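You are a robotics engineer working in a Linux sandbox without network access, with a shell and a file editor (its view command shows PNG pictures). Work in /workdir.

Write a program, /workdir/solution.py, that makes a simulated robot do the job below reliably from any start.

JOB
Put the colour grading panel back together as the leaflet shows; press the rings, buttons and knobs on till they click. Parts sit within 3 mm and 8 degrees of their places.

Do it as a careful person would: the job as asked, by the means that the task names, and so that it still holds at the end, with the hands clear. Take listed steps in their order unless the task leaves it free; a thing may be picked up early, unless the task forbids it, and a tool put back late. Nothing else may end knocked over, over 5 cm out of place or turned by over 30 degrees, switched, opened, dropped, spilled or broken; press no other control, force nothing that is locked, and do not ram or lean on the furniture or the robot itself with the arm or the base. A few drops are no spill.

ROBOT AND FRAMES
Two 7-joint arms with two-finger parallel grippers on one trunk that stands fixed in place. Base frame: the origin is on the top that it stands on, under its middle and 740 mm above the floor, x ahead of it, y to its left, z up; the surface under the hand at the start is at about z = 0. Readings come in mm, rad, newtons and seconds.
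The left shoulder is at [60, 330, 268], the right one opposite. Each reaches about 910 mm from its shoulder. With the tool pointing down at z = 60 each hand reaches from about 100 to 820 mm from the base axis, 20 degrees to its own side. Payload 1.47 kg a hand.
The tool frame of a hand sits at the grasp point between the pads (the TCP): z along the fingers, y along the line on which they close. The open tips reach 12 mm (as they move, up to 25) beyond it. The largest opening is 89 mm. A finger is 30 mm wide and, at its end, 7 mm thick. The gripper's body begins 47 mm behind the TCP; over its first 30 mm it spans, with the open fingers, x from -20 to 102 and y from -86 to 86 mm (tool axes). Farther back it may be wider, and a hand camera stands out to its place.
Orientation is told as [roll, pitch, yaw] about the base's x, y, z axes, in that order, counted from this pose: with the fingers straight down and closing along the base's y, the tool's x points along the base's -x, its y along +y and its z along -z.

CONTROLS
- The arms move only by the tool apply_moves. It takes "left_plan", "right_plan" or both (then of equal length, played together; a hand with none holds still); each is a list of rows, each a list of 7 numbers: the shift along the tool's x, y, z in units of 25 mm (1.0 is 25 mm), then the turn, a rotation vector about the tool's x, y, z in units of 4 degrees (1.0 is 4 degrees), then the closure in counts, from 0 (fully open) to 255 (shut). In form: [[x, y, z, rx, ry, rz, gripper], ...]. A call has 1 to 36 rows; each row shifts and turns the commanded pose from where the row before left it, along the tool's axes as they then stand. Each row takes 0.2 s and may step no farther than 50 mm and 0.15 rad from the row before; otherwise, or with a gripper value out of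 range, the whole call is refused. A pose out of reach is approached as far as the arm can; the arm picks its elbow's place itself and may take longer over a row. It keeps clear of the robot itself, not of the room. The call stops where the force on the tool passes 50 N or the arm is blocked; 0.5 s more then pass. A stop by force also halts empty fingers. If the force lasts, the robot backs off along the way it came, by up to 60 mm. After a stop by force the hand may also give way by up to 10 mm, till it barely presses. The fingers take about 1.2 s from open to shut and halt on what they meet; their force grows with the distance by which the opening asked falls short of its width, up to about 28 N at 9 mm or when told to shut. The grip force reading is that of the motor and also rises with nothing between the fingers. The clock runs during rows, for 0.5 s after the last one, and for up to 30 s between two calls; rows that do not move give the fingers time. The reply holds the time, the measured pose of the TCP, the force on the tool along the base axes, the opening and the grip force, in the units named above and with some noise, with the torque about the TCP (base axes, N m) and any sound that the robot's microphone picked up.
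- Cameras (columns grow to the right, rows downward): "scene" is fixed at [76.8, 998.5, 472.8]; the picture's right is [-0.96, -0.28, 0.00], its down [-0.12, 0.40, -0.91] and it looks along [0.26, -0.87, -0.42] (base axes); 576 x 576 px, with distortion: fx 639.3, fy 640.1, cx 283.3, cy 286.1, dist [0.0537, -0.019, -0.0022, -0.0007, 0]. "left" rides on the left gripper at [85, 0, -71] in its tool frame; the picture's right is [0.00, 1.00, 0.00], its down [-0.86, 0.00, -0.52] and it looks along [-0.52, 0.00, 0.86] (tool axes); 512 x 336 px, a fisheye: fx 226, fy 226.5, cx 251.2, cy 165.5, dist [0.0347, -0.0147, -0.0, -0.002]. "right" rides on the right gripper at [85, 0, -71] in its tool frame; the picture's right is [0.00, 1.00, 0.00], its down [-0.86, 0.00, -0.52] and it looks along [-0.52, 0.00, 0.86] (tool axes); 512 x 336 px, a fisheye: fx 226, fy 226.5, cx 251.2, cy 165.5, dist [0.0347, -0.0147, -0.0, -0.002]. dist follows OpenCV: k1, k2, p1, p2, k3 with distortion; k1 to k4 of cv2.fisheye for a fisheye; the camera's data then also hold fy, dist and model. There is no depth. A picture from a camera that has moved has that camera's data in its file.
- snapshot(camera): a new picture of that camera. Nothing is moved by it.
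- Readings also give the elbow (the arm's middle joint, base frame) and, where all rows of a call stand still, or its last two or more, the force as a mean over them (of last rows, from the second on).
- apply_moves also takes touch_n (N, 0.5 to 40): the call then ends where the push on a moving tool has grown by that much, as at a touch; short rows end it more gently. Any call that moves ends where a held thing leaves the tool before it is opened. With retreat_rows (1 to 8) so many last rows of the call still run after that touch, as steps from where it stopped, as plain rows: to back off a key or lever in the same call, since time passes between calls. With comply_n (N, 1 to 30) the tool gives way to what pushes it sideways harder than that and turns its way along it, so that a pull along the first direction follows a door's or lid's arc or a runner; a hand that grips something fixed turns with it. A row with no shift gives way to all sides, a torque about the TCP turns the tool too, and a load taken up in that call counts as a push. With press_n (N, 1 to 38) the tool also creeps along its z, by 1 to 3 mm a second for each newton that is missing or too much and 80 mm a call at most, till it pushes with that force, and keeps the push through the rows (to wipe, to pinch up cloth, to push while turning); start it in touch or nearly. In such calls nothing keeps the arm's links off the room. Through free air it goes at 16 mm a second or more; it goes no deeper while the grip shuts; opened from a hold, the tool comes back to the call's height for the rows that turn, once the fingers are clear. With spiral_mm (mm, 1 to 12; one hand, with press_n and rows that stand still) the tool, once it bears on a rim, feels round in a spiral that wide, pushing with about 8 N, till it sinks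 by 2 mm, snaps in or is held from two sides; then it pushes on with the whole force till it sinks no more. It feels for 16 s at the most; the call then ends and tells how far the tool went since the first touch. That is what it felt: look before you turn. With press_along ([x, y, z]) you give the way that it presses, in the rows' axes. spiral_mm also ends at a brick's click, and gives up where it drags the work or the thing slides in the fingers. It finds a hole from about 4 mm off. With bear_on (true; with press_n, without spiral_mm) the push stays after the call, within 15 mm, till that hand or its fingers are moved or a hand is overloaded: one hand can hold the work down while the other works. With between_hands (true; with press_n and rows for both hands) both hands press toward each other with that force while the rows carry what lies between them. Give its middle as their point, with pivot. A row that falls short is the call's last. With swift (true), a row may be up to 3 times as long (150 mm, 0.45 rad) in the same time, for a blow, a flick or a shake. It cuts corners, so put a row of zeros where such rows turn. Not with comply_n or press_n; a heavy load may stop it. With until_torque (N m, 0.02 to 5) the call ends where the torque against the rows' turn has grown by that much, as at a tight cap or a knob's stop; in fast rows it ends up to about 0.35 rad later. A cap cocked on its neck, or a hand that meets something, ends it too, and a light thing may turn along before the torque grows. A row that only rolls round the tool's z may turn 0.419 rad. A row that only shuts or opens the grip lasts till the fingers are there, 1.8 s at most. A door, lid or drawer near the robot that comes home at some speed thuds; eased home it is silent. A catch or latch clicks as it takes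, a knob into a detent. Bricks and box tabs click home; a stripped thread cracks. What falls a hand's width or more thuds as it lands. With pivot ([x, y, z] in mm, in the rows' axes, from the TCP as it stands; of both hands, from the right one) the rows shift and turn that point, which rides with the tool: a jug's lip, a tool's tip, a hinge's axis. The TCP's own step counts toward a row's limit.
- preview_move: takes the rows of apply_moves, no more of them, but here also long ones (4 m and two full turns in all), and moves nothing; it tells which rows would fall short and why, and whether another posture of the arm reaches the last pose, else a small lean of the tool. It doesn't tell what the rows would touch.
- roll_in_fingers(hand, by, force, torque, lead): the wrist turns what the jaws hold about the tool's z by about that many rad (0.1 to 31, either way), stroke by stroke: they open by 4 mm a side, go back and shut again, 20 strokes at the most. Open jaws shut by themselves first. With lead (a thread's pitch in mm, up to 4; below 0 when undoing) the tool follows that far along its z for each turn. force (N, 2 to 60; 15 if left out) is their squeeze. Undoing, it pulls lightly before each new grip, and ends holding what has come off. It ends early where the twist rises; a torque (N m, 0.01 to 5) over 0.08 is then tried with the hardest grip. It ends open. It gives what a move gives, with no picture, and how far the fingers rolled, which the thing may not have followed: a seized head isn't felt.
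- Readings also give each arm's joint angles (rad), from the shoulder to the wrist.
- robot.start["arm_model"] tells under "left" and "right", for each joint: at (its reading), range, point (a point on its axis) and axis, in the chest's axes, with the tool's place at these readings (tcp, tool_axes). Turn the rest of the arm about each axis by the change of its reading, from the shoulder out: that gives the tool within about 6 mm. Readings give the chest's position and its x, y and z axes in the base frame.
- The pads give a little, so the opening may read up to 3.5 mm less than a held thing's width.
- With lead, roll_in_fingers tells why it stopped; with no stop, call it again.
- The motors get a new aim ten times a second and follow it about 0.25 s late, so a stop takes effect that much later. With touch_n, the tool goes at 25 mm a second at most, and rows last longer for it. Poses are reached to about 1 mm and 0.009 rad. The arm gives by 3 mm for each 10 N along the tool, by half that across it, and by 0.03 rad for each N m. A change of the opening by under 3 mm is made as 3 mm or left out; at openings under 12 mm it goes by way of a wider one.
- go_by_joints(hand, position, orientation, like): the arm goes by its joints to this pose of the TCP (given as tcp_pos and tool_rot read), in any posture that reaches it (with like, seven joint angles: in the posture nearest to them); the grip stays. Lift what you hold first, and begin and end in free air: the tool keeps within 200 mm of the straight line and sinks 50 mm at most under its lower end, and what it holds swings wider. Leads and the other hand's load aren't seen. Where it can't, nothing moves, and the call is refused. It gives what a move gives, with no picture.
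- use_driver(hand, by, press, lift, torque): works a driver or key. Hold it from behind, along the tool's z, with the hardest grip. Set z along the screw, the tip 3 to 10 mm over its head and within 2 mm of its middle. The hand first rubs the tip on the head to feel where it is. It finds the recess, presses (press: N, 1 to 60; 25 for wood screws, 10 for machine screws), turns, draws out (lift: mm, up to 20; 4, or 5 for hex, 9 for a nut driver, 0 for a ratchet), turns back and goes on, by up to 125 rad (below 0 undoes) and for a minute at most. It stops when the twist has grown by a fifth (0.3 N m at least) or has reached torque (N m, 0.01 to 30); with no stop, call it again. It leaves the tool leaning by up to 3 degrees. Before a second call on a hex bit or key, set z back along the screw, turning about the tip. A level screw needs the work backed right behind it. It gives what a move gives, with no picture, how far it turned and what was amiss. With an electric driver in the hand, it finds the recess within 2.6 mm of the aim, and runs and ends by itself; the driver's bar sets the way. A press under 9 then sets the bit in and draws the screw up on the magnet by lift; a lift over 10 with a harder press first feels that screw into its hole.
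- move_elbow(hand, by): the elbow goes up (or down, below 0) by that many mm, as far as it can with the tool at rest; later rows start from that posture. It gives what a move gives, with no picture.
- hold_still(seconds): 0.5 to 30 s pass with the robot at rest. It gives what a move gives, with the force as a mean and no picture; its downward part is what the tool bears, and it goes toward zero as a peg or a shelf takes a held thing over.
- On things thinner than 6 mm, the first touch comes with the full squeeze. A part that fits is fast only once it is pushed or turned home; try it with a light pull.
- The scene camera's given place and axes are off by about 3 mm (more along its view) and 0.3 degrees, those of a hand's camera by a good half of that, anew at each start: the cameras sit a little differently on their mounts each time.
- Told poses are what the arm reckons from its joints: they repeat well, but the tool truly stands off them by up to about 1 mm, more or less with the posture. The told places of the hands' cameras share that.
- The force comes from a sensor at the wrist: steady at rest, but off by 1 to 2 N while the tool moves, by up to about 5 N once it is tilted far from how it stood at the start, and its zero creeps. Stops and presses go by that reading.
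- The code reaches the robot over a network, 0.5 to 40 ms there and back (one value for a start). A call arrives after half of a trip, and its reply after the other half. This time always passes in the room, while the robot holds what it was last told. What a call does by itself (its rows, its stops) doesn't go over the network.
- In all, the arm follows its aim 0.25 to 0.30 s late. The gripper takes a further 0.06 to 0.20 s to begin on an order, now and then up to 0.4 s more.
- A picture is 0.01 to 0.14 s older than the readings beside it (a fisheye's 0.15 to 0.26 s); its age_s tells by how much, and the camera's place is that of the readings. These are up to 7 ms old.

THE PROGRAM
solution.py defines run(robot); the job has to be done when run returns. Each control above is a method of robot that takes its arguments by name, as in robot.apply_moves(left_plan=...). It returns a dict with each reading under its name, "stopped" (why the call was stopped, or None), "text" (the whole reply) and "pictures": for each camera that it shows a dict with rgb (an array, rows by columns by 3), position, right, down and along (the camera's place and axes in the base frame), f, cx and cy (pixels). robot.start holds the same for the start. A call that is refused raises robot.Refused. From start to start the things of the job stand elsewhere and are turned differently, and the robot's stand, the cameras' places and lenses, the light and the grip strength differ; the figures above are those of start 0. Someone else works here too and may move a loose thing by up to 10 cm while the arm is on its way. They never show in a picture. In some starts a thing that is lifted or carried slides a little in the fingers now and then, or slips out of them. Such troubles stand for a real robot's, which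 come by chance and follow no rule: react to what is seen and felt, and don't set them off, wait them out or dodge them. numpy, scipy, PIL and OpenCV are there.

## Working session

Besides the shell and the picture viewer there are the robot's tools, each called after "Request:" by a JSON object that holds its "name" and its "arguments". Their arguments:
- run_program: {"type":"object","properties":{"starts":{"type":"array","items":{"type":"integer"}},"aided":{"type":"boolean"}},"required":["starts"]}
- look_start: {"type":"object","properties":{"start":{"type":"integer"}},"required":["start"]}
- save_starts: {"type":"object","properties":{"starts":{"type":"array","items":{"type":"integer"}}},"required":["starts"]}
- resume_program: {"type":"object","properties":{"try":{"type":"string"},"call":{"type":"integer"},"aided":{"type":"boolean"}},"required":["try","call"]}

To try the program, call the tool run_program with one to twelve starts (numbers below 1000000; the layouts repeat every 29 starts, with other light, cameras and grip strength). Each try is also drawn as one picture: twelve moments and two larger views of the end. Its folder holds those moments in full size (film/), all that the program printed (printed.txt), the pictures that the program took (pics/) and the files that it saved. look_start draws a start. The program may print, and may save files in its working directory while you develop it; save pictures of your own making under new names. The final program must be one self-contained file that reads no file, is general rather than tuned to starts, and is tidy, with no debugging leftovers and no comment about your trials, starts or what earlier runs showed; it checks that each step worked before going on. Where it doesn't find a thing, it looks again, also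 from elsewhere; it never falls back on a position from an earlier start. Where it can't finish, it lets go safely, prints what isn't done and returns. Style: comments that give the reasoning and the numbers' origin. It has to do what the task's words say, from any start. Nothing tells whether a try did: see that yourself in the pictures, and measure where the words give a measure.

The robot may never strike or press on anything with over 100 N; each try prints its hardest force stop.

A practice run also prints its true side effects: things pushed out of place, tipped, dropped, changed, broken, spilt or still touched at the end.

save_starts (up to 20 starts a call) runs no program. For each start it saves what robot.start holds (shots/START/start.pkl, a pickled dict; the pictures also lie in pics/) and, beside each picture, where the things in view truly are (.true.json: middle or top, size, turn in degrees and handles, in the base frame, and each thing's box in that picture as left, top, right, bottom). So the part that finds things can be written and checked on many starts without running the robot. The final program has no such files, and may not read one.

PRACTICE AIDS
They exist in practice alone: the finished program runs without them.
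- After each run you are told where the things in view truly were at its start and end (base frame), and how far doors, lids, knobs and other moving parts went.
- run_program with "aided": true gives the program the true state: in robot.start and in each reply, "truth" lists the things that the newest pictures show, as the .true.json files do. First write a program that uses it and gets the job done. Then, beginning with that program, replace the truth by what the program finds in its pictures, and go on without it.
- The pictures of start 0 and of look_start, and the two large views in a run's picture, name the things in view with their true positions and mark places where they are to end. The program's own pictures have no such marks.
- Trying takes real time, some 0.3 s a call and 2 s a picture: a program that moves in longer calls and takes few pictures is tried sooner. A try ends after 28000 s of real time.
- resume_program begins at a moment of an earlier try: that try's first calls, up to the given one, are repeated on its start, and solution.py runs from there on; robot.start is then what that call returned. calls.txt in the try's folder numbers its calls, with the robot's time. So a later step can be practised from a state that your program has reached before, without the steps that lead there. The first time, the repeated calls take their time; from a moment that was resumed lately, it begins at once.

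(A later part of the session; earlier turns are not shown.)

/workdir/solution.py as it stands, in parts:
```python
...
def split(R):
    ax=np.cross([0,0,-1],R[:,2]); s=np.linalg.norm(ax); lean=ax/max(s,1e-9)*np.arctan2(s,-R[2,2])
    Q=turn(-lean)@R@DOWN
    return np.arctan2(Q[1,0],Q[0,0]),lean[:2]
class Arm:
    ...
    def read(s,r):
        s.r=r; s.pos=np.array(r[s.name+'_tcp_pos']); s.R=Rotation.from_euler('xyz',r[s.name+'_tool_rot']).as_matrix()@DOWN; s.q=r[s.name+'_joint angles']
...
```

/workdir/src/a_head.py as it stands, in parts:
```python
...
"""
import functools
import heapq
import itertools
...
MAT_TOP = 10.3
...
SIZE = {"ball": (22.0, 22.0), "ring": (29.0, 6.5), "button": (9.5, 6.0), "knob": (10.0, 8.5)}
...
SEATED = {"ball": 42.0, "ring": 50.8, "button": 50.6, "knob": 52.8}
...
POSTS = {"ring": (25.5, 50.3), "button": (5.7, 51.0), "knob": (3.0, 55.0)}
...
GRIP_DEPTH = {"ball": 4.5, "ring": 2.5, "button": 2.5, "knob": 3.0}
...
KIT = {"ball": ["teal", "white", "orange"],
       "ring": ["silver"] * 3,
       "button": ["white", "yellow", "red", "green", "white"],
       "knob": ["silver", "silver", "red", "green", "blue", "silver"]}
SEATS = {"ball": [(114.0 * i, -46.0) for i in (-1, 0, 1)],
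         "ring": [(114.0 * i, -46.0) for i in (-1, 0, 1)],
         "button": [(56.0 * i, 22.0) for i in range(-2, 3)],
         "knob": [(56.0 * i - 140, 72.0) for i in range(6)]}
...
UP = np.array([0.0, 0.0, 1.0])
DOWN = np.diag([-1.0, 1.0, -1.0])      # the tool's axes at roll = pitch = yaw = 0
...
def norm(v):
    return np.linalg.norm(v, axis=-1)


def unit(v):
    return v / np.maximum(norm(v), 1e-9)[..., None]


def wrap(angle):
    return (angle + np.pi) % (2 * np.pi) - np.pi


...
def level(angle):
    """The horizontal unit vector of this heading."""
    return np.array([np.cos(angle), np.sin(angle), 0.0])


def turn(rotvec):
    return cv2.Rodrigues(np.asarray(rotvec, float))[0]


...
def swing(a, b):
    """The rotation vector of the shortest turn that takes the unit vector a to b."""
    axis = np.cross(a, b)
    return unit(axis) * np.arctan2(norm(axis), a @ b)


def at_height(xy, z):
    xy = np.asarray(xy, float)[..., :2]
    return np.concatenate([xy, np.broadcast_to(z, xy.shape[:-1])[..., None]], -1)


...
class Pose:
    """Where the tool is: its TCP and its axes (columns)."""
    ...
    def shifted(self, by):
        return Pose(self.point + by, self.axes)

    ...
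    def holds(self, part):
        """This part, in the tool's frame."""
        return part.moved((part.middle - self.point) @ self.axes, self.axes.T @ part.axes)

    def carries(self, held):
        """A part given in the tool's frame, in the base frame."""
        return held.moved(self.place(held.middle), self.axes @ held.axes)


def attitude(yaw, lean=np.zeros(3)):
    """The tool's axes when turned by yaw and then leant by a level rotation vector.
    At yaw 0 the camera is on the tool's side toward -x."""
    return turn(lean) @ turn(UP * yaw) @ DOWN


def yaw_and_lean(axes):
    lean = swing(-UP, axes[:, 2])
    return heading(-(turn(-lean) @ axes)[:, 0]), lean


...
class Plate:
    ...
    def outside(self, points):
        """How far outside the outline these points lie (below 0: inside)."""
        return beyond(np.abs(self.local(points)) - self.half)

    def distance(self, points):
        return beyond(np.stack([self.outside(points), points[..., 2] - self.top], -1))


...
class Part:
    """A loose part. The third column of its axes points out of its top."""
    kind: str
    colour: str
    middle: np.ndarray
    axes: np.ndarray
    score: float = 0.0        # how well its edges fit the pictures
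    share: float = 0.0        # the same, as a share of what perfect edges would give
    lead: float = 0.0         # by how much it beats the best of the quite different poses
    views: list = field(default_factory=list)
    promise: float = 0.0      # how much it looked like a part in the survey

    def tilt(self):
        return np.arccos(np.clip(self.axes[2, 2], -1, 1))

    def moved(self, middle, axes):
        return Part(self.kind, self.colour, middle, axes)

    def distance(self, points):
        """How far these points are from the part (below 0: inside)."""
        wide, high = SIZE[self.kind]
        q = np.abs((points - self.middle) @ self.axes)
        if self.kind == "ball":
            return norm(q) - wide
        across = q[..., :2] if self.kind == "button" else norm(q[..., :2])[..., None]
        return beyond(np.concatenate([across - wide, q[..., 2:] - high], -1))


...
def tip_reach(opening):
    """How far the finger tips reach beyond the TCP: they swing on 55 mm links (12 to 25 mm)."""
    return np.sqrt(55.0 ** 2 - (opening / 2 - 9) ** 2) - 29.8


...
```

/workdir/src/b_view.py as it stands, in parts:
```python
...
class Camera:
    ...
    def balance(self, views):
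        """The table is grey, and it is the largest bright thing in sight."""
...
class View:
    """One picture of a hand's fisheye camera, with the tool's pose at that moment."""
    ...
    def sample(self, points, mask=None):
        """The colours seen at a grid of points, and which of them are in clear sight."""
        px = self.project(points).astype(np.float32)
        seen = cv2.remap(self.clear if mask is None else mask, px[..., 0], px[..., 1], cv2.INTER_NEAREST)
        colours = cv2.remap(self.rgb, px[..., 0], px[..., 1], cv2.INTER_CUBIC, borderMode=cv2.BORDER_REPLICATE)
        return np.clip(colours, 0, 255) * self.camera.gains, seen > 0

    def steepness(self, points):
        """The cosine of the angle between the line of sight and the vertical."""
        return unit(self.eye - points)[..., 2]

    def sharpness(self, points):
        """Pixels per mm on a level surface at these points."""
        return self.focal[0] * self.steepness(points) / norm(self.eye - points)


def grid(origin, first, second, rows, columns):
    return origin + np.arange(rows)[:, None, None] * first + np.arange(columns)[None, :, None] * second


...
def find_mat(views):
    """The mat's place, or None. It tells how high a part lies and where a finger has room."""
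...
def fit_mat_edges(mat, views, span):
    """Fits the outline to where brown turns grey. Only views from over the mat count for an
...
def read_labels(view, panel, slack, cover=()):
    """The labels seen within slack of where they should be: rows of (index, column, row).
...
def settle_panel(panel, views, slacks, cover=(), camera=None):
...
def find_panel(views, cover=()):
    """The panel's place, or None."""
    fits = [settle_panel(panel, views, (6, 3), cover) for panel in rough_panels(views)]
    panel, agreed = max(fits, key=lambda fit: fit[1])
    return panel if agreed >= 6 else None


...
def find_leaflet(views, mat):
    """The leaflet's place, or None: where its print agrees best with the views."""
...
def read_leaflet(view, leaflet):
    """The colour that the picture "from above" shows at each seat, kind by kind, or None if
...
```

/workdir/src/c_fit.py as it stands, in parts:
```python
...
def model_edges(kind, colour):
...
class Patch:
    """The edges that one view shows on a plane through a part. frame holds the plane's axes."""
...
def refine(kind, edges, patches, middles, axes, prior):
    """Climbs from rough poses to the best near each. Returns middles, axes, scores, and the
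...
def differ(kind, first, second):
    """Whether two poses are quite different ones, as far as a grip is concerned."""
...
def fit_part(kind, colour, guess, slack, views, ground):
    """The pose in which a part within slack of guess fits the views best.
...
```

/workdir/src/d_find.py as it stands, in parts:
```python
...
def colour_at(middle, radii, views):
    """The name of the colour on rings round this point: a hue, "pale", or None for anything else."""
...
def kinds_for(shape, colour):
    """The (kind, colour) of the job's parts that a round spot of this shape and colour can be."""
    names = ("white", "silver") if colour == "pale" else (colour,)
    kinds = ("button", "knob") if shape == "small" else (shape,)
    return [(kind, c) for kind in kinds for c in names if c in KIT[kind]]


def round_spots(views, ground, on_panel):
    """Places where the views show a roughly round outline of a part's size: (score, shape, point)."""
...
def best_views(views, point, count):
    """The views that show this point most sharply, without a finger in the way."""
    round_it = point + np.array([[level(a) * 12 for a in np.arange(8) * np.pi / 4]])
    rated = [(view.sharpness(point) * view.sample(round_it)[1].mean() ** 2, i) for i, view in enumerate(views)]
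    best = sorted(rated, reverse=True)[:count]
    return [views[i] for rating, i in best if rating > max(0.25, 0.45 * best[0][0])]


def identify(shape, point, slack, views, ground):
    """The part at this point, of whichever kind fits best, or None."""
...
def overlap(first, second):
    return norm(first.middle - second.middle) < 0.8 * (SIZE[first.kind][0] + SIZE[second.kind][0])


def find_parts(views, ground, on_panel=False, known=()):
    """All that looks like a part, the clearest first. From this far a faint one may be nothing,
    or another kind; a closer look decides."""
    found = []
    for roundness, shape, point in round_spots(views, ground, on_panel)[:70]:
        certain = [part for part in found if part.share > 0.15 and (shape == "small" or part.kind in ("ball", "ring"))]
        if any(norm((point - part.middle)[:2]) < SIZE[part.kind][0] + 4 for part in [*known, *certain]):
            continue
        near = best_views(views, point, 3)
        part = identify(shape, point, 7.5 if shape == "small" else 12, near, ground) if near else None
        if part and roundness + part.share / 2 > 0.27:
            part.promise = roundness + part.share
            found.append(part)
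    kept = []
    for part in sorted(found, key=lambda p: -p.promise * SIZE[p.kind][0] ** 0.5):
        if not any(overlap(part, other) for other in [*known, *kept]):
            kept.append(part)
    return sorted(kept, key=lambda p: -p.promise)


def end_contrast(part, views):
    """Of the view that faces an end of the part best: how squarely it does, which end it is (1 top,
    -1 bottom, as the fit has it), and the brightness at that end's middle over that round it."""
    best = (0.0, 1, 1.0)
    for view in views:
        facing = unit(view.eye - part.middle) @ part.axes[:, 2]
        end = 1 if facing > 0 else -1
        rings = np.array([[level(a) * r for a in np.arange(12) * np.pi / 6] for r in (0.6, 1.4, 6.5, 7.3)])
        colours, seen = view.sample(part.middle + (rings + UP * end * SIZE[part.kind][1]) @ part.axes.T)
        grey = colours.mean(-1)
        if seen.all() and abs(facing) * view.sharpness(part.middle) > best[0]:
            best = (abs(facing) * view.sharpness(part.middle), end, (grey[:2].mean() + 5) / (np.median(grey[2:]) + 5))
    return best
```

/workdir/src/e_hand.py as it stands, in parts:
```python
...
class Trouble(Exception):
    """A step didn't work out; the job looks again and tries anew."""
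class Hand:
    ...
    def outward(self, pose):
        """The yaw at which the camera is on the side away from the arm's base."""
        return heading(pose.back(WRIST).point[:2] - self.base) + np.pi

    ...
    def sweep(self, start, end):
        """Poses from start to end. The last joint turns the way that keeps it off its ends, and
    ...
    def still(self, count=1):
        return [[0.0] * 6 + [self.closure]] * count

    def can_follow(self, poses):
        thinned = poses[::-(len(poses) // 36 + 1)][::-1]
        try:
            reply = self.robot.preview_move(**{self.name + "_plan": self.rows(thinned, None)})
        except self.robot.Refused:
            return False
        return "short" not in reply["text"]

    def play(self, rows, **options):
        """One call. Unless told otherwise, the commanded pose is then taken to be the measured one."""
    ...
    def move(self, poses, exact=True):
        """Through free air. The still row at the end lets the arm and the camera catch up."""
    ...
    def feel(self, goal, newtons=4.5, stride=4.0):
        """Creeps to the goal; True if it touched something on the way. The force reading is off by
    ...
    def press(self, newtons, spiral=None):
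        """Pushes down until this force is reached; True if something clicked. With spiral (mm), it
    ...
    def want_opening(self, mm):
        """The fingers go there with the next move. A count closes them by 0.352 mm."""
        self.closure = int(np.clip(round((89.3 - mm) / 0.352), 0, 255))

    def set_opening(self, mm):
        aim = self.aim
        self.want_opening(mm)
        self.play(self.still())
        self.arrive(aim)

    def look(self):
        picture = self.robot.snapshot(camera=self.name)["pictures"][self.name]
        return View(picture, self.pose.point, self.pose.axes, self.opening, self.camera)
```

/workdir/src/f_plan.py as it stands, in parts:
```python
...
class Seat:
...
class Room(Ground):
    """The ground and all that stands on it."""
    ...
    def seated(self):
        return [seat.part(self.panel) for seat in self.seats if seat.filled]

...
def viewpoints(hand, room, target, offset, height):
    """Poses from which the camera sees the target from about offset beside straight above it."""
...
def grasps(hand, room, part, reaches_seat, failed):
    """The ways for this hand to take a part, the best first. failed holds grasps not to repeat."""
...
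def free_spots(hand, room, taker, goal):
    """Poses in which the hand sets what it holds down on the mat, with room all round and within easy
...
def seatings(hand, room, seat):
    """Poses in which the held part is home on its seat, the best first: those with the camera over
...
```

View /workdir/v/a.png

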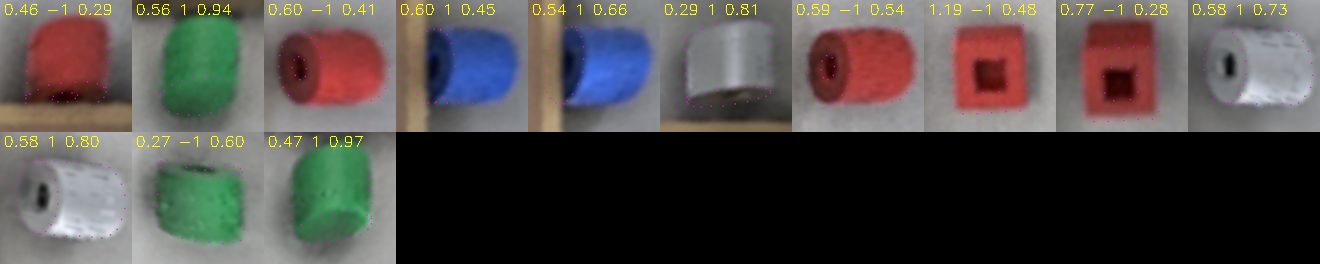

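```bash
cd /workdir && python3 - <<'E'
p='/workdir/src/d_find.py'; s=open(p).read()
a=s.index('def end_contrast')
s=s[:a]+'''def end_contrast(part, view):
    """Of the part's end that faces this view: which end it is (1 top, -1 bottom, as fitted), how
    well it shows, and its darkest and brightest spot near the middle over the brightness round them."""
    facing = unit(view.eye - part.middle) @ part.axes[:, 2]
    end = 1 if facing > 0 else -1
    face = grid(np.array([-8.0, -8.0, end * SIZE[part.kind][1]]), np.array([0.5, 0, 0]), np.array([0, 0.5, 0]), 33, 33)
    points = part.middle + face @ part.axes.T
    colours, seen = view.sample(points)
    grey, radius = cv2.blur(colours.mean(-1), (3, 3)) + 5, norm(face[..., :2])
    spots = grey[radius < 2.3] / np.median(grey[(radius > 6) & (radius < 8)])
    return end, abs(facing) * view.sharpness(part.middle) * seen[radius < 6].all(), spots.min(), spots.max()


def turn_top_out(part):
    """Decides which end of a knob or button is its top, since their outlines don't tell: the
    bottom has a dark hole. Returns whether a view showed an end well enough."""
    if part.kind in ("ball", "ring"):
        return True
    end, quality, darkest, brightest = max((end_contrast(part, view) for view in part.views), key=lambda e: e[1])
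    if part.kind == "knob":
        is_top = darkest > 0.78
    elif part.colour in ("red", "green"):
        is_top = brightest * darkest > 1
    else:
        # The black sign is darker than the hole, into which the pale walls throw light.
        is_top = darkest < 0.3 or (darkest < 0.55 and end > 0)
    if quality > 0.3 and is_top != (end > 0):
        part.axes = part.axes * [1, -1, -1]
    return quality > 0.45


def fit_held(held, view):
    """Where the held part sits between the fingers now, in the tool's frame, or None if it isn't
    to be seen. One view hardly tells a shift across the pads from one along them; its weight pulls
    it along them, so that is the looser tie."""
    tool = Pose(view.tcp, view.tool)
    expected = tool.carries(held)
    edges = None if held.kind == "ball" else model_edges(held.kind, held.colour)
    patch = Patch(view, expected.middle, view.tool, 2 * SIZE[held.kind][0] + 25)

    def prior(middles, axes):
        shift = (middles - expected.middle) @ view.tool / [0.8, 0.4, 3.0]
        spin = Rotation.from_matrix(axes @ expected.axes.T).as_rotvec() @ view.tool / [0.015, 0.06, 0.015]
        return -0.8 * (np.log1p(shift ** 2).sum(1) + np.log1p(spin ** 2).sum(1)) - (shift[:, 1] ** 2) / 2

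    starts = [(expected.middle + view.tool[:, 2] * slide, turn(view.tool[:, 1] * pitch) @ expected.axes)
              for slide in (-2, 0, 3, 6) for pitch in (-0.3, 0, 0.3)]
    middles, axes, totals, shares = refine(held.kind, edges, [patch], *map(np.array, zip(*starts)), prior)
    best = totals.argmax()
    return tool.holds(held.moved(middles[best], axes[best])) if shares[best] > 0.05 else None


'''
s=s.replace("if part and roundness + part.share / 2 > 0.27:","if part and max(roundness, roundness + part.share) > 0.3:")
s=s.replace("def find_parts(views, ground, on_panel=False, known=()):","def find_parts(views, ground, on_panel=False, known=()):")
open(p,'w').write(s)
E
cat > src/g_job.py <<'E'
# ---------------------------------------------------------------- the job
SHAPES = {"ball": "ball", "ring": "ring", "button": "small", "knob": "small"}
# Where the TCP stands for the survey, 200 mm up with the camera ahead of it: each view takes in
# about 300 by 400 mm well, and they overlap.
SURVEY = {"left": [(235, 480), (455, 480), (455, 240), (235, 240)],
          "right": [(235, -240), (235, -480), (455, -480), (455, -240), (455, 0), (235, 0)]}


class Job:
    def __init__(self, robot):
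        self.robot = robot
        self.left, self.right = self.hands = Hand(robot, "left"), Hand(robot, "right")
        self.seats = [Seat(kind, colour, uv) for kind in KIT for colour, uv in zip(KIT[kind], SEATS[kind])]
        self.room = None
        self.blanks = []       # spots that turned out to be no part

    # ------------------------------------------------------------ getting about
    def park(self, hand):
        """Out to its own side and up, where it is in nobody's way."""
        if hand.parked:
            return
        pose = Pose(np.array([260.0, 520.0 * hand.side, 260.0]), DOWN)
        pose.axes = attitude(hand.outward(pose))
        raised = hand.aim.shifted(UP * max(200 - hand.aim.point[2], 0))
        if not hand.held:
            hand.want_opening(OPEN)
        hand.move([raised] + hand.sweep(raised, pose), exact=False)
        if norm(hand.pose.point - pose.point) > 20:
            self.robot.go_by_joints(hand=hand.name, position=list(pose.point),
                                    orientation=[0.0, 0.0, float(wrap(yaw_and_lean(pose.axes)[0]))])
            hand.play(hand.still())
        hand.parked = True

    def go(self, hand, options, opening=None, stages=lambda pose: [pose]):
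        """Moves to the first of the options that the arm can reach, and returns it. stages(option)
        gives the pose to go to now, and those that have to be in reach after it."""
        self.park(self.left if hand is self.right else self.right)
        opening = (lambda option: hand.opening) if opening is None else opening
        for option in itertools.islice(options, 40):
            goal, *later = stages(option)
            route = self.room.route(hand, goal, opening(option))
            if route and hand.can_follow(route + later):
                if not hand.held:
                    hand.want_opening(opening(option))
                hand.move(route)
                return option
        raise Trouble(f"the {hand.name} hand finds no way there")

    def view_of(self, hand, target, offset=np.zeros(3), height=95.0):
        self.go(hand, viewpoints(hand, self.room, target, offset, height), lambda pose: OPEN)
        return hand.look()

    # ------------------------------------------------------------ the survey
    def sweep_table(self, hand, places, height=200.0):
        self.park(self.left if hand is self.right else self.right)
        hand.want_opening(OPEN)
        views = []
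        for place in places:
            raised = hand.aim.shifted(UP * max(height - hand.aim.point[2], 0))
            hand.move([raised] + hand.sweep(raised, Pose(at_height(place, height), attitude(np.pi))), exact=False)
            views.append(hand.look())
        return views

    def calibrate(self, hand, survey):
        """Fits the hand's camera mount to the panel's labels, seen with the hand turned both ways."""
        middle, views = self.room.panel.place((0, 0)), []
        for twist in (1.2, -1.2):
            poses = [Pose(at_height(middle - axes[:, 0] * 40, 130.0), axes) for axes in
                     (attitude(hand.outward(Pose(middle, DOWN)) + twist * share) for share in (1, 0.6, 0.2))]
            self.go(hand, poses)
            views.append(hand.look())
        panel, agreed = settle_panel(self.room.panel, views + survey, (4, 2), camera=hand.camera)
        if agreed < 8:
            raise Trouble("the panel's labels don't agree with its place")
        self.room.panel = panel

    def read_plan(self):
        """Takes the colour of each seat from the leaflet's picture "from above"."""
        leaflet, views = self.room.leaflet, []
        for back, height in ((90, 150.0), (60, 120.0)):
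            views.append(self.view_of(self.right, leaflet.place(leaflet.PLAN), -level(leaflet.yaw) * back, height))
            plan = read_leaflet(views[-1], find_leaflet(views, self.room.mat) or leaflet)
            if plan:
                for seat, colour in zip(self.seats, itertools.chain(*plan.values())):
                    seat.colour = colour
                return
        print("The leaflet's colours can't be made out; going by the kit's usual order.")

    def survey(self):
        views = {hand: [] for hand in self.hands}
        for height in (200.0, 260.0):
            for hand in self.hands:
                views[hand] += self.sweep_table(hand, SURVEY[hand.name], height)
                hand.camera.balance(views[hand])
            every = views[self.left] + views[self.right]
            mat, panel = find_mat(every), find_panel(every)
            leaflet = mat and find_leaflet(every, mat)
            if leaflet and panel:
                break
        else:
            raise Trouble("the mat, the panel or the leaflet is not to be found")
        self.room = Room(mat, panel, leaflet, self.seats)
        self.calibrate(self.right, views[self.right])
        self.read_plan()
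        self.calibrate(self.left, views[self.left])
        self.room.mat = fit_mat_edges(mat, every, 8)
        self.note_parts(every)
        # A ball may lie on its stand; a stand without its ball shows as a round spot that is no part.
        self.room.stands = [part.middle for part in self.room.loose if part.kind == "ball" and
                            self.room.mat.outside(part.middle) < -20] + find_stands(every, self.room)

    def note_parts(self, views, on_panel=False):
        """Replaces what is known of the loose parts by what these views show, where they show it well."""
        room = self.room
        found = find_parts(views, room, False)
        if on_panel:
            found += find_parts(views, room, True, room.seated())
        found = [part for part in found
                 if part.promise > 0.6 or all(norm((part.middle - blank)[:2]) > 10 for blank in self.blanks)]
        room.loose = found + [old for old in room.loose if not any(overlap(old, part) for part in found) and not any(
            view.steepness(old.middle) > 0.85 for view in best_views(views, old.middle, 1))]

    # ------------------------------------------------------------ finding a part again
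    def nearest_hand(self, point):
        return min(self.hands, key=lambda hand: hand.radius(point))

    def look_round(self, point, hand=None):
        """Looks over the place where something was last seen."""
        hand = hand or self.nearest_hand(point)
        self.note_parts([self.view_of(hand, at_height(point, MAT_TOP), height=150.0)], on_panel=True)

    def candidates(self, seat):
        """The loose things that may be this seat's part, the likeliest first."""
        def rating(part):
            if (part.kind, part.colour) == (seat.kind, seat.colour):
                return part.promise + 2 * part.examined
            pale = part.colour in ("white", "silver")
            alike = (seat.kind, seat.colour) in kinds_for(SHAPES[part.kind], "pale" if pale else part.colour)
            return 0.5 * min(part.promise, 0.7) - 0.3 * part.share if alike and not part.examined else -1

        return sorted((part for part in self.room.loose if rating(part) > 0), key=rating, reverse=True)

    def searches(self, seat):
        """Ever wider searches for a part that isn't where it was; yields after each."""
        lost = self.last_seen
        if lost is not None:
            hand = self.nearest_hand(lost)
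            views = []
            for offset in [np.zeros(3)] + [level(a) * 110 for a in np.arange(4) * np.pi / 2]:
                with contextlib.suppress(Trouble):
                    views.append(self.view_of(hand, at_height(lost, MAT_TOP) + offset, height=150.0))
                    self.note_parts(views[-1:], on_panel=True)
                    yield
        hands = self.hands if SIZE[seat.kind][0] > 20 else self.hands[::-1]
        for hand in hands:
            self.note_parts(self.sweep_table(hand, SURVEY[hand.name]), on_panel=True)
            yield
        for hand in hands:
            for x, y in itertools.product((130, 330, 530, -10), (90, 270, 450, 630)):
                with contextlib.suppress(Trouble):
                    self.look_round(np.array([x, y * hand.side, 0.0]), hand)
                    yield

    # ------------------------------------------------------------ picking
    def replace(self, old, new):
        self.room.loose = [part for part in self.room.loose if part is not old and not (new and overlap(part, new))]
        if new:
            new.promise, new.examined = max(old.promise, 0.6), True
            self.room.loose.append(new)
        return new

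    def examine(self, hand, part):
        """Looks at a part from close by until its kind and pose are clear. None if it isn't there."""
        views, fit, offset = [], None, np.zeros(3)
        for count in range(1, 5):
            guess = fit if fit and fit.share > 0.1 else part
            views.append(self.view_of(hand, guess.middle, offset))
            fit = identify(SHAPES[part.kind], guess.middle, 9 if count > 1 else 12, views, self.room)
            if fit is None or fit.share < (-0.12 if count == 1 else -0.04):
                fit = None
                break
            end_seen = turn_top_out(fit)
            if end_seen and (count > 2 or (fit.share > (0.2 if count == 1 else 0.1)
                                           and (fit.tilt() < 0.02 and fit.lead > 5 or count == 2))):
                break
            # Next from the side: a lying part along its axis, from the end that the mat's rim leaves free.
            toward = at_height(unit(fit.axes[:2, 2]), 0.0) if 0.2 < fit.tilt() < 2.9 else level(count * 2.1)
            if abs(fit.axes[2, 2]) < 0.6:
                toward *= max((1, -1), key=lambda sign: min(abs(self.room.mat.outside(fit.middle + sign * 20 * toward)), 9)
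                              * (self.room.height(fit.middle + sign * 20 * toward) < fit.middle[2] - 4)
                              + hand.radius(fit.middle + sign * 130 * toward).clip(0, 300) / 50) * (-1) ** (count - 1)
            offset = toward * (130 if abs(fit.axes[2, 2]) < 0.6 else 70 * (-1) ** (count - 1))
        if fit is None:
            self.blanks.append(part.middle)
        return self.replace(part, fit)

    def reaches(self, hand, seat):
        return 215 < hand.radius(self.room.panel.place(seat.uv)) < 680

    def hand_for(self, part, seat):
        """The hand that takes a part: if it can, one that also reaches the seat."""
        def cost(hand):
            other = self.left if hand is self.right else self.right
            reach = hand.radius(part.middle)
            awkward = reach > 640 or other.radius(part.middle) < 230 or (part.middle[0] < 150 and part.middle[1] * hand.side < 0)
            return reach + 2000 * awkward + 1000 * (not self.reaches(hand, seat)) + 60 * hand.parked

        return min(self.hands, key=cost)

    def pick(self, hand, part, seat, failed):
        """Takes the examined part and lifts it. Returns the grasp."""
        def choices():
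            return grasps(hand, self.room, part, self.reaches(hand, seat), failed)

        for _ in range(3):
            grasp = self.go(hand, choices(), lambda g: g.opening, lambda g: [g.pose.back(HOVER), g.pose])
            # From here the part is seen closest, and a last time before the fingers come down on it.
            view = hand.look()
            now = identify(SHAPES[part.kind], part.middle, 6, [view], self.room)
            if now is None or now.share < min(part.share - 0.2, 0.1):
                self.replace(part, None)
                raise Trouble(f"the {part.colour} {part.kind} is no longer where it was")
            moved = norm((now.middle - part.middle)[:2]) > 2.5 and now.share > 0.15
            now = fit_part(part.kind, part.colour, now.middle if moved else part.middle, 4,
                           [view] + ([] if moved else part.views), self.room)
            turn_top_out(now)
            same = not differ(part.kind, (part.middle, part.axes), (now.middle, now.axes))
            shift, part = now.middle - part.middle, self.replace(part, now)
            if same:
                break
        else:
            raise Trouble(f"the {part.colour} {part.kind} looks different each time")
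        goal = grasp.pose.shifted(shift)
        failed.append(grasp)
        if norm(shift) > 1:
            hand.move([goal.back(HOVER - 10)])
        if hand.feel(goal) and norm(hand.pose.point - goal.point) > 1.5:
            raise Trouble("the fingers met something on the way down")
        hand.set_opening(0)
        if abs(hand.opening - grasp.width) > 3:
            raise Trouble(f"the fingers closed to {hand.opening:.1f} mm, not on the {part.kind}")
        failed.pop()
        # The fingers centre the part and square it up.
        held = hand.aim.holds(part)
        held.middle[1] = 0.0
        if held.kind != "ball":
            square = np.abs(held.axes[1]).argmax() if held.kind == "button" or abs(held.axes[1, 2]) > 0.7 else None
            borne = unit(held.axes[1] * [1, 1, 0]) if square is None else np.eye(3)[square] * np.sign(held.axes[1, square])
            held.axes = turn(swing(held.axes @ borne, np.array([0, 1.0, 0]))) @ held.axes
        hand.held = held
        self.room.loose.remove(part)
        hand.move([hand.aim.back(8).shifted(UP * 12)], exact=False)
        return grasp

    def let_go(self, hand, gap=12):
        """Opens the fingers a little and lifts them clear. Returns the part as it was held."""
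        part, hand.held = hand.pose.carries(hand.held), None
        hand.set_opening(hand.opening + gap)
        hand.move([hand.aim.shifted(UP * 28)], exact=False)
        return part

    def set_down(self, hand, seat):
        """Sets the held part down on a free spot of the mat, upright if it can, to take it anew."""
        taker = hand if self.reaches(hand, seat) else self.left if hand is self.right else self.right
        spots = free_spots(hand, self.room, taker, self.room.panel.place(seat.uv))
        pose = self.go(hand, spots, stages=lambda pose: [pose.shifted(UP * 12), pose])
        hand.feel(pose.shifted(-UP * 0.5), 3.5, 1.5)
        part = self.let_go(hand, 14)
        part.middle[2], part.promise = MAT_TOP + SIZE[part.kind][1], 1.5
        self.room.loose.append(part)
        self.last_seen = part.middle

    # ------------------------------------------------------------ seating
    def sight_panel(self, hand, view):
        """Corrects the panel's place by the labels in this view, which also takes out the error
        that the arm has in this posture. False if they don't fit."""
        cover = self.room.seated() + ([hand.pose.carries(hand.held)] if hand.held else [])
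        for slacks in ((2.5, 1.5), (10, 2)):
            panel, agreed = settle_panel(self.room.panel, [view], slacks, cover)
            if agreed >= 2:
                self.room.panel = panel
                return True
        return False

    def find_panel_again(self, hand):
        middle = self.room.panel.place((0, 0))
        views = self.sweep_table(hand, [(x, np.clip(middle[1] + y, *sorted((-150 * hand.side, 480 * hand.side))))
                                        for x, y in ((270, -100), (440, -100), (440, 100), (270, 100))])
        self.room.panel = find_panel(views, self.room.seated()) or self.room.panel

    def insert(self, hand, seat):
        """Carries the held part to its seat and puts it on. False if it has to be taken anew."""
        kind = seat.kind
        high = SIZE[kind][1]
        # How far above home the part is when it can first touch; for a ball, when the tips are
        # 1.5 mm over the collar.
        first_touch = (POSTS["ring"][1] + 1.5 + GRIP_DEPTH[kind] if kind == "ball" else POSTS[kind][1] + high) - SEATED[kind]
        pose = self.go(hand, seatings(hand, self.room, seat),
                       stages=lambda pose: [pose.shifted(UP * (first_touch + 18)), pose])
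        view = hand.look()
        if not self.sight_panel(hand, view):
            self.find_panel_again(hand)
            raise Trouble("the panel isn't where it was")
        taken, seen = hand.held, fit_held(hand.held, view)
        if seen:
            slid = norm(seen.middle - taken.middle)
            if slid > 4 or (kind != "ball" and norm(seen.axes[:2, 2]) > 0.12):
                hand.held = seen
                return False
            if slid > 1.5:
                hand.held = taken.moved(seen.middle, taken.axes)
        axes = pose.axes
        if kind == "button":
            axes = attitude(self.room.panel.yaw + np.round((yaw_and_lean(axes)[0] - self.room.panel.yaw) / (np.pi / 2)) * np.pi / 2)
        home = Pose(seat.part(self.room.panel).middle - axes @ hand.held.middle, axes)
        hand.move([home.shifted(UP * (first_touch + 4))])
        self.last_seen = home.point
        if kind == "ball":
            hand.feel(home.shifted(UP * first_touch), stride=1.5)
            self.let_go(hand)
            return True

        def entered():
            return hand.pose.point[2] - home.point[2] < first_touch / 2 + 0.7

        hand.feel(home.shifted(-UP * 3), 5, 1.5)
        clicked = False
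        if entered() and kind != "ring":
            clicked = hand.press(22)
        if not clicked and (kind != "ring" or not entered()):
            clicked = hand.press(12 if kind == "ring" else 19, spiral=3.5)
            if not clicked and not entered():
                hand.move([hand.aim.shifted(UP * 25)], exact=False)
                return False
        place = hand.pose.carries(hand.held).middle
        self.let_go(hand)
        seat.filled = clicked or self.press_home(hand, seat, place)
        return True

    def press_home(self, hand, seat, place):
        """Presses on the top of a part that is on its seat but hasn't clicked: on a ring with a
        finger on each side of the ball, else with the fingers shut."""
        opening = 41 if seat.kind == "ring" else 0
        axes = attitude(yaw_and_lean(hand.aim.axes)[0])
        top = Pose(at_height(place, SEATED[seat.kind] + 1.5 + SIZE[seat.kind][1] + tip_reach(opening)), axes)
        for newtons in (23, 32):
            hand.want_opening(opening)
            hand.move([top.shifted(UP * 12)] + [top.shifted(UP * 12)] * 3)
            hand.move([top.shifted(UP * 3)])
            clicked = hand.press(newtons)
            hand.move([hand.aim.shifted(UP * 18)], exact=False)
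            if clicked:
                return True
        return False

    def sits(self, seat, views):
        """Whether the views show the right part upright on this seat."""
        part = seat.part(self.room.panel)
        views = best_views(views, part.middle, 2)
        if not views:
            return False
        top = part.middle + UP * SIZE[seat.kind][1] * (0.7 if seat.kind == "ball" else 1)
        colour = colour_at(top, {"ball": (5, 10), "ring": (23, 25)}.get(seat.kind, (6, 7)), views[:1])
        return colour == ("pale" if seat.colour in ("white", "silver") else seat.colour)

    def recover(self, hand, seat):
        """After a mishap: gets the hand clear, with nothing in it."""
        if hand.held and hand.opening > 6:
            hand.play(hand.still())
            with contextlib.suppress(Trouble):
                hand.move([hand.aim.shifted(UP * 25)], exact=False)
                self.set_down(hand, seat)
        if hand.held and hand.opening <= 6:
            self.last_seen, hand.held = hand.pose.point, None
        if not hand.held:
            if hand.pose.point[2] < 90:
                hand.set_opening(hand.opening + 12)
                hand.move([hand.aim.back(30)], exact=False)

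    def fill(self, seat):
        """Gets this seat's part onto it, whatever it takes on the way."""
        failed, searches, self.last_seen = [], None, None
        for _ in range(14):
            hand = None
            try:
                while not self.candidates(seat):
                    searches = searches or self.searches(seat)
                    if next(searches, "ended") == "ended":
                        return
                part = self.candidates(seat)[0]
                if part.promise > 0.45:
                    self.last_seen, searches = part.middle, None
                hand = self.hand_for(part, seat)
                part = self.examine(hand, part)
                if not part or (part.kind, part.colour) != (seat.kind, seat.colour):
                    continue
                grasp = self.pick(hand, part, seat, failed)
                if not (grasp.direct and self.insert(hand, seat)):
                    self.set_down(hand, seat)
                elif seat.kind == "ball":
                    seat.filled = self.sits(seat, [hand.look()])
            except Trouble as trouble:
                print(f"{seat.colour} {seat.kind}: {trouble}")
                for hand in self.hands:
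                    with contextlib.suppress(Trouble):
                        self.recover(hand, seat)
                if any(hand.held for hand in self.hands):
                    raise
            if seat.filled:
                return

    def assemble(self):
        self.survey()
        for kind in KIT:
            todo = [seat for seat in self.seats if seat.kind == kind]
            # From the side where the parts lie, so that no ball is carried over an empty well.
            source = np.mean([part.middle for part in self.room.loose if part.kind == kind] or [np.zeros(3)], 0)
            for seat in sorted(todo, key=lambda seat: norm(self.room.panel.place(seat.uv) - source)):
                if kind != "ring" or any(s.filled for s in self.seats if s.kind == "ball" and s.uv == seat.uv):
                    self.fill(seat)


def run(robot):
    job = Job(robot)
    try:
        job.assemble()
    except (Trouble, robot.Refused) as trouble:
        print("Stopped:", trouble)
    for hand in job.hands:
        with contextlib.suppress(Trouble, robot.Refused):
            job.park(hand)
    missing = [f"{seat.colour} {seat.kind}" for seat in job.seats if not seat.filled]
    print("Not done: " + ", ".join(missing) if missing else "The panel is put together.")
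E
python3 - <<'E'
p='/workdir/src/a_head.py'; s=open(p).read()
s=s.replace("import functools\n","import contextlib\nimport functools\n")
s=s.replace("    promise: float = 0.0      # how much it looked like a part in the survey\n","    promise: float = 0.0      # how much it looked like a part in the survey\n    examined: bool = False    # it has been seen from close by\n")
open(p,'w').write(s)
p='/workdir/src/d_find.py'; s=open(p).read()
s=s.replace('''def end_contrast''','''def find_stands(views, room):
    """Round things on the mat that are no parts."""
    return [point for roundness, shape, point in round_spots(views, room, False)
            if shape == "small" and roundness > 0.3 and room.mat.outside(point) < -15
            and all(part.distance(point) > 12 for part in room.loose)]


def end_contrast''')
open(p,'w').write(s)
E
mkdir -p dev; cat > dev/hooks.py <<'E'


# ======================= dev hooks
import pickle as _pk, time as _tm, traceback as _tb
_LOG = []
_CLK = [0.0, 0]
def _f(v):
    if isinstance(v, Part): return f"<{v.colour} {v.kind} {v.middle.round(1)} T{np.degrees(v.tilt()):.0f} sh{v.share:.2f} ld{v.lead:.0f} pr{v.promise:.2f}>"
    if isinstance(v, Pose):
        y, l = yaw_and_lean(v.axes); return f"<{v.point.round(1)} y{np.degrees(y):.0f} l{np.degrees(norm(l)):.0f}>"
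    if isinstance(v, Grasp): return f"<grasp {_f(v.pose)} w{v.width} o{v.opening} d{v.direct}>"
    if isinstance(v, Seat): return f"<seat {v.colour} {v.kind} {v.uv[0]:.0f}>"
    if isinstance(v, Hand): return v.name
    if isinstance(v, np.ndarray): return str(v.round(1))
    if isinstance(v, (bool, np.bool_, int, float, str)) or v is None: return str(v)
    return '.'
def _say(*a): print(f"[{_CLK[0]:6.1f} #{_CLK[1]}]", *a)
def _wrap(owner, name):
    fn = getattr(owner, name) if owner else globals()[name]
    def w(*a, **k):
        t = _tm.process_time()
        r = fn(*a, **k)
        _say(name, *[x for x in map(_f, a) if x != '.'], '->', _f(r), f'({_tm.process_time()-t:.1f}s)')
        return r
    if owner: setattr(owner, name, w)
    else: globals()[name] = w
for _n in ('examine', 'pick', 'set_down', 'insert', 'press_home', 'sits', 'go', 'look_round', 'recover'): _wrap(Job, _n)
_wrap(None, 'fit_held')
_np0 = Job.note_parts
def _np(self, *a, **k):
    _np0(self, *a, **k); _say('loose:', *map(_f, self.room.loose))
Job.note_parts = _np
_sp0 = Job.sight_panel
def _sp(self, hand, view):
    old = self.room.panel; r = _sp0(self, hand, view); p = self.room.panel
    _say('sight', r, p.middle.round(2), round(np.degrees(p.yaw), 2), 'd', (p.middle - old.middle).round(2), 'labels', len(read_labels(view, p, 1.5, self.room.seated())))
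    return r
Job.sight_panel = _sp
_sv0 = Job.survey
def _sv(self):
    _sv0(self); r = self.room
    _say('mat', r.mat.middle.round(1), 'panel', r.panel.middle.round(1), round(np.degrees(r.panel.yaw), 1), 'leaf', r.leaflet.foot.round(), 'stands', np.round(r.stands).tolist(), [s.colour[0] for s in self.seats])
    _LOG.append(dict(room=((r.mat.middle, r.mat.yaw), (r.panel.middle, r.panel.yaw), (r.leaflet.foot, r.leaflet.yaw)), cams={h.name: (h.camera.mount, h.camera.gains) for h in self.hands}))
Job.survey = _sv
_look0 = Hand.look
def _look(self):
    pic = self.robot.snapshot(camera=self.name)["pictures"][self.name]
    d = dict(pic); d['rgb'] = np.array(d['rgb']); d.update(hand=self.name, tcp=self.pose.point, R=self.pose.axes, width=self.opening, tag='run', call=_CLK[1], held=self.held and (self.held.kind, self.held.colour, self.held.middle, self.held.axes))
    _LOG.append(d)
    return View(pic, self.pose.point, self.pose.axes, self.opening, self.camera)
Hand.look = _look
class _Robot:
    def __init__(s, r): s.r = r; s.start = r.start; s.Refused = r.Refused; s.prev = 0
    def __getattr__(s, n):
        fn = getattr(s.r, n)
        def w(**k):
            _CLK[1] += 1
            r = fn(**k); _CLK[0] = r.get('clock', _CLK[0])
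            if n == 'preview_move' and 'short' in r['text']: _say('  preview', r['text'][:150])
            if n == 'apply_moves':
                h = 'left' if 'left_plan' in k else 'right'; o = {a: b for a, b in k.items() if 'plan' not in a}
                ex = [l for l in r['text'].split('\n') if any(w in l for w in ('heard', 'short', 'went since'))]
                if o or r['stopped'] or ex: _say('  call', h, o, r[h + '_tcp_pos'], 'F', r[h + '_ft_force'], 'w', r[h + '_grip_width'], str(r['stopped'])[:110], *[e[:150] for e in ex])
            return r
        return w
_run0 = run
def run(robot):
    t = _tm.time()
    try: (globals().get('experiment') or _run0)(_Robot(robot))
    except Exception: _tb.print_exc(); print(_tb.format_exc())
    _pk.dump(_LOG, open('log.pkl', 'wb'))
    print('clock %.0f calls %d pics %d real %.0f cpu %.0f' % (_CLK[0], _CLK[1], len(_LOG), _tm.time() - t, _tm.process_time()))
E
cat > build.sh <<'E'
#!/bin/bash
cd /workdir; cat src/[a-z]_*.py > solution.py
if [ "$1" = dev ]; then cat dev/hooks.py >> solution.py; shift; for f in "$@"; do cat $f >> solution.py; done; fi
python3 -m py_compile solution.py && wc -l solution.py
E
chmod +x build.sh; ./build.sh dev; python3 -m pyflakes solution.py 2>&1 | head
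```

```text
2022 solution.py
python3.13: No module named pyflakes
```

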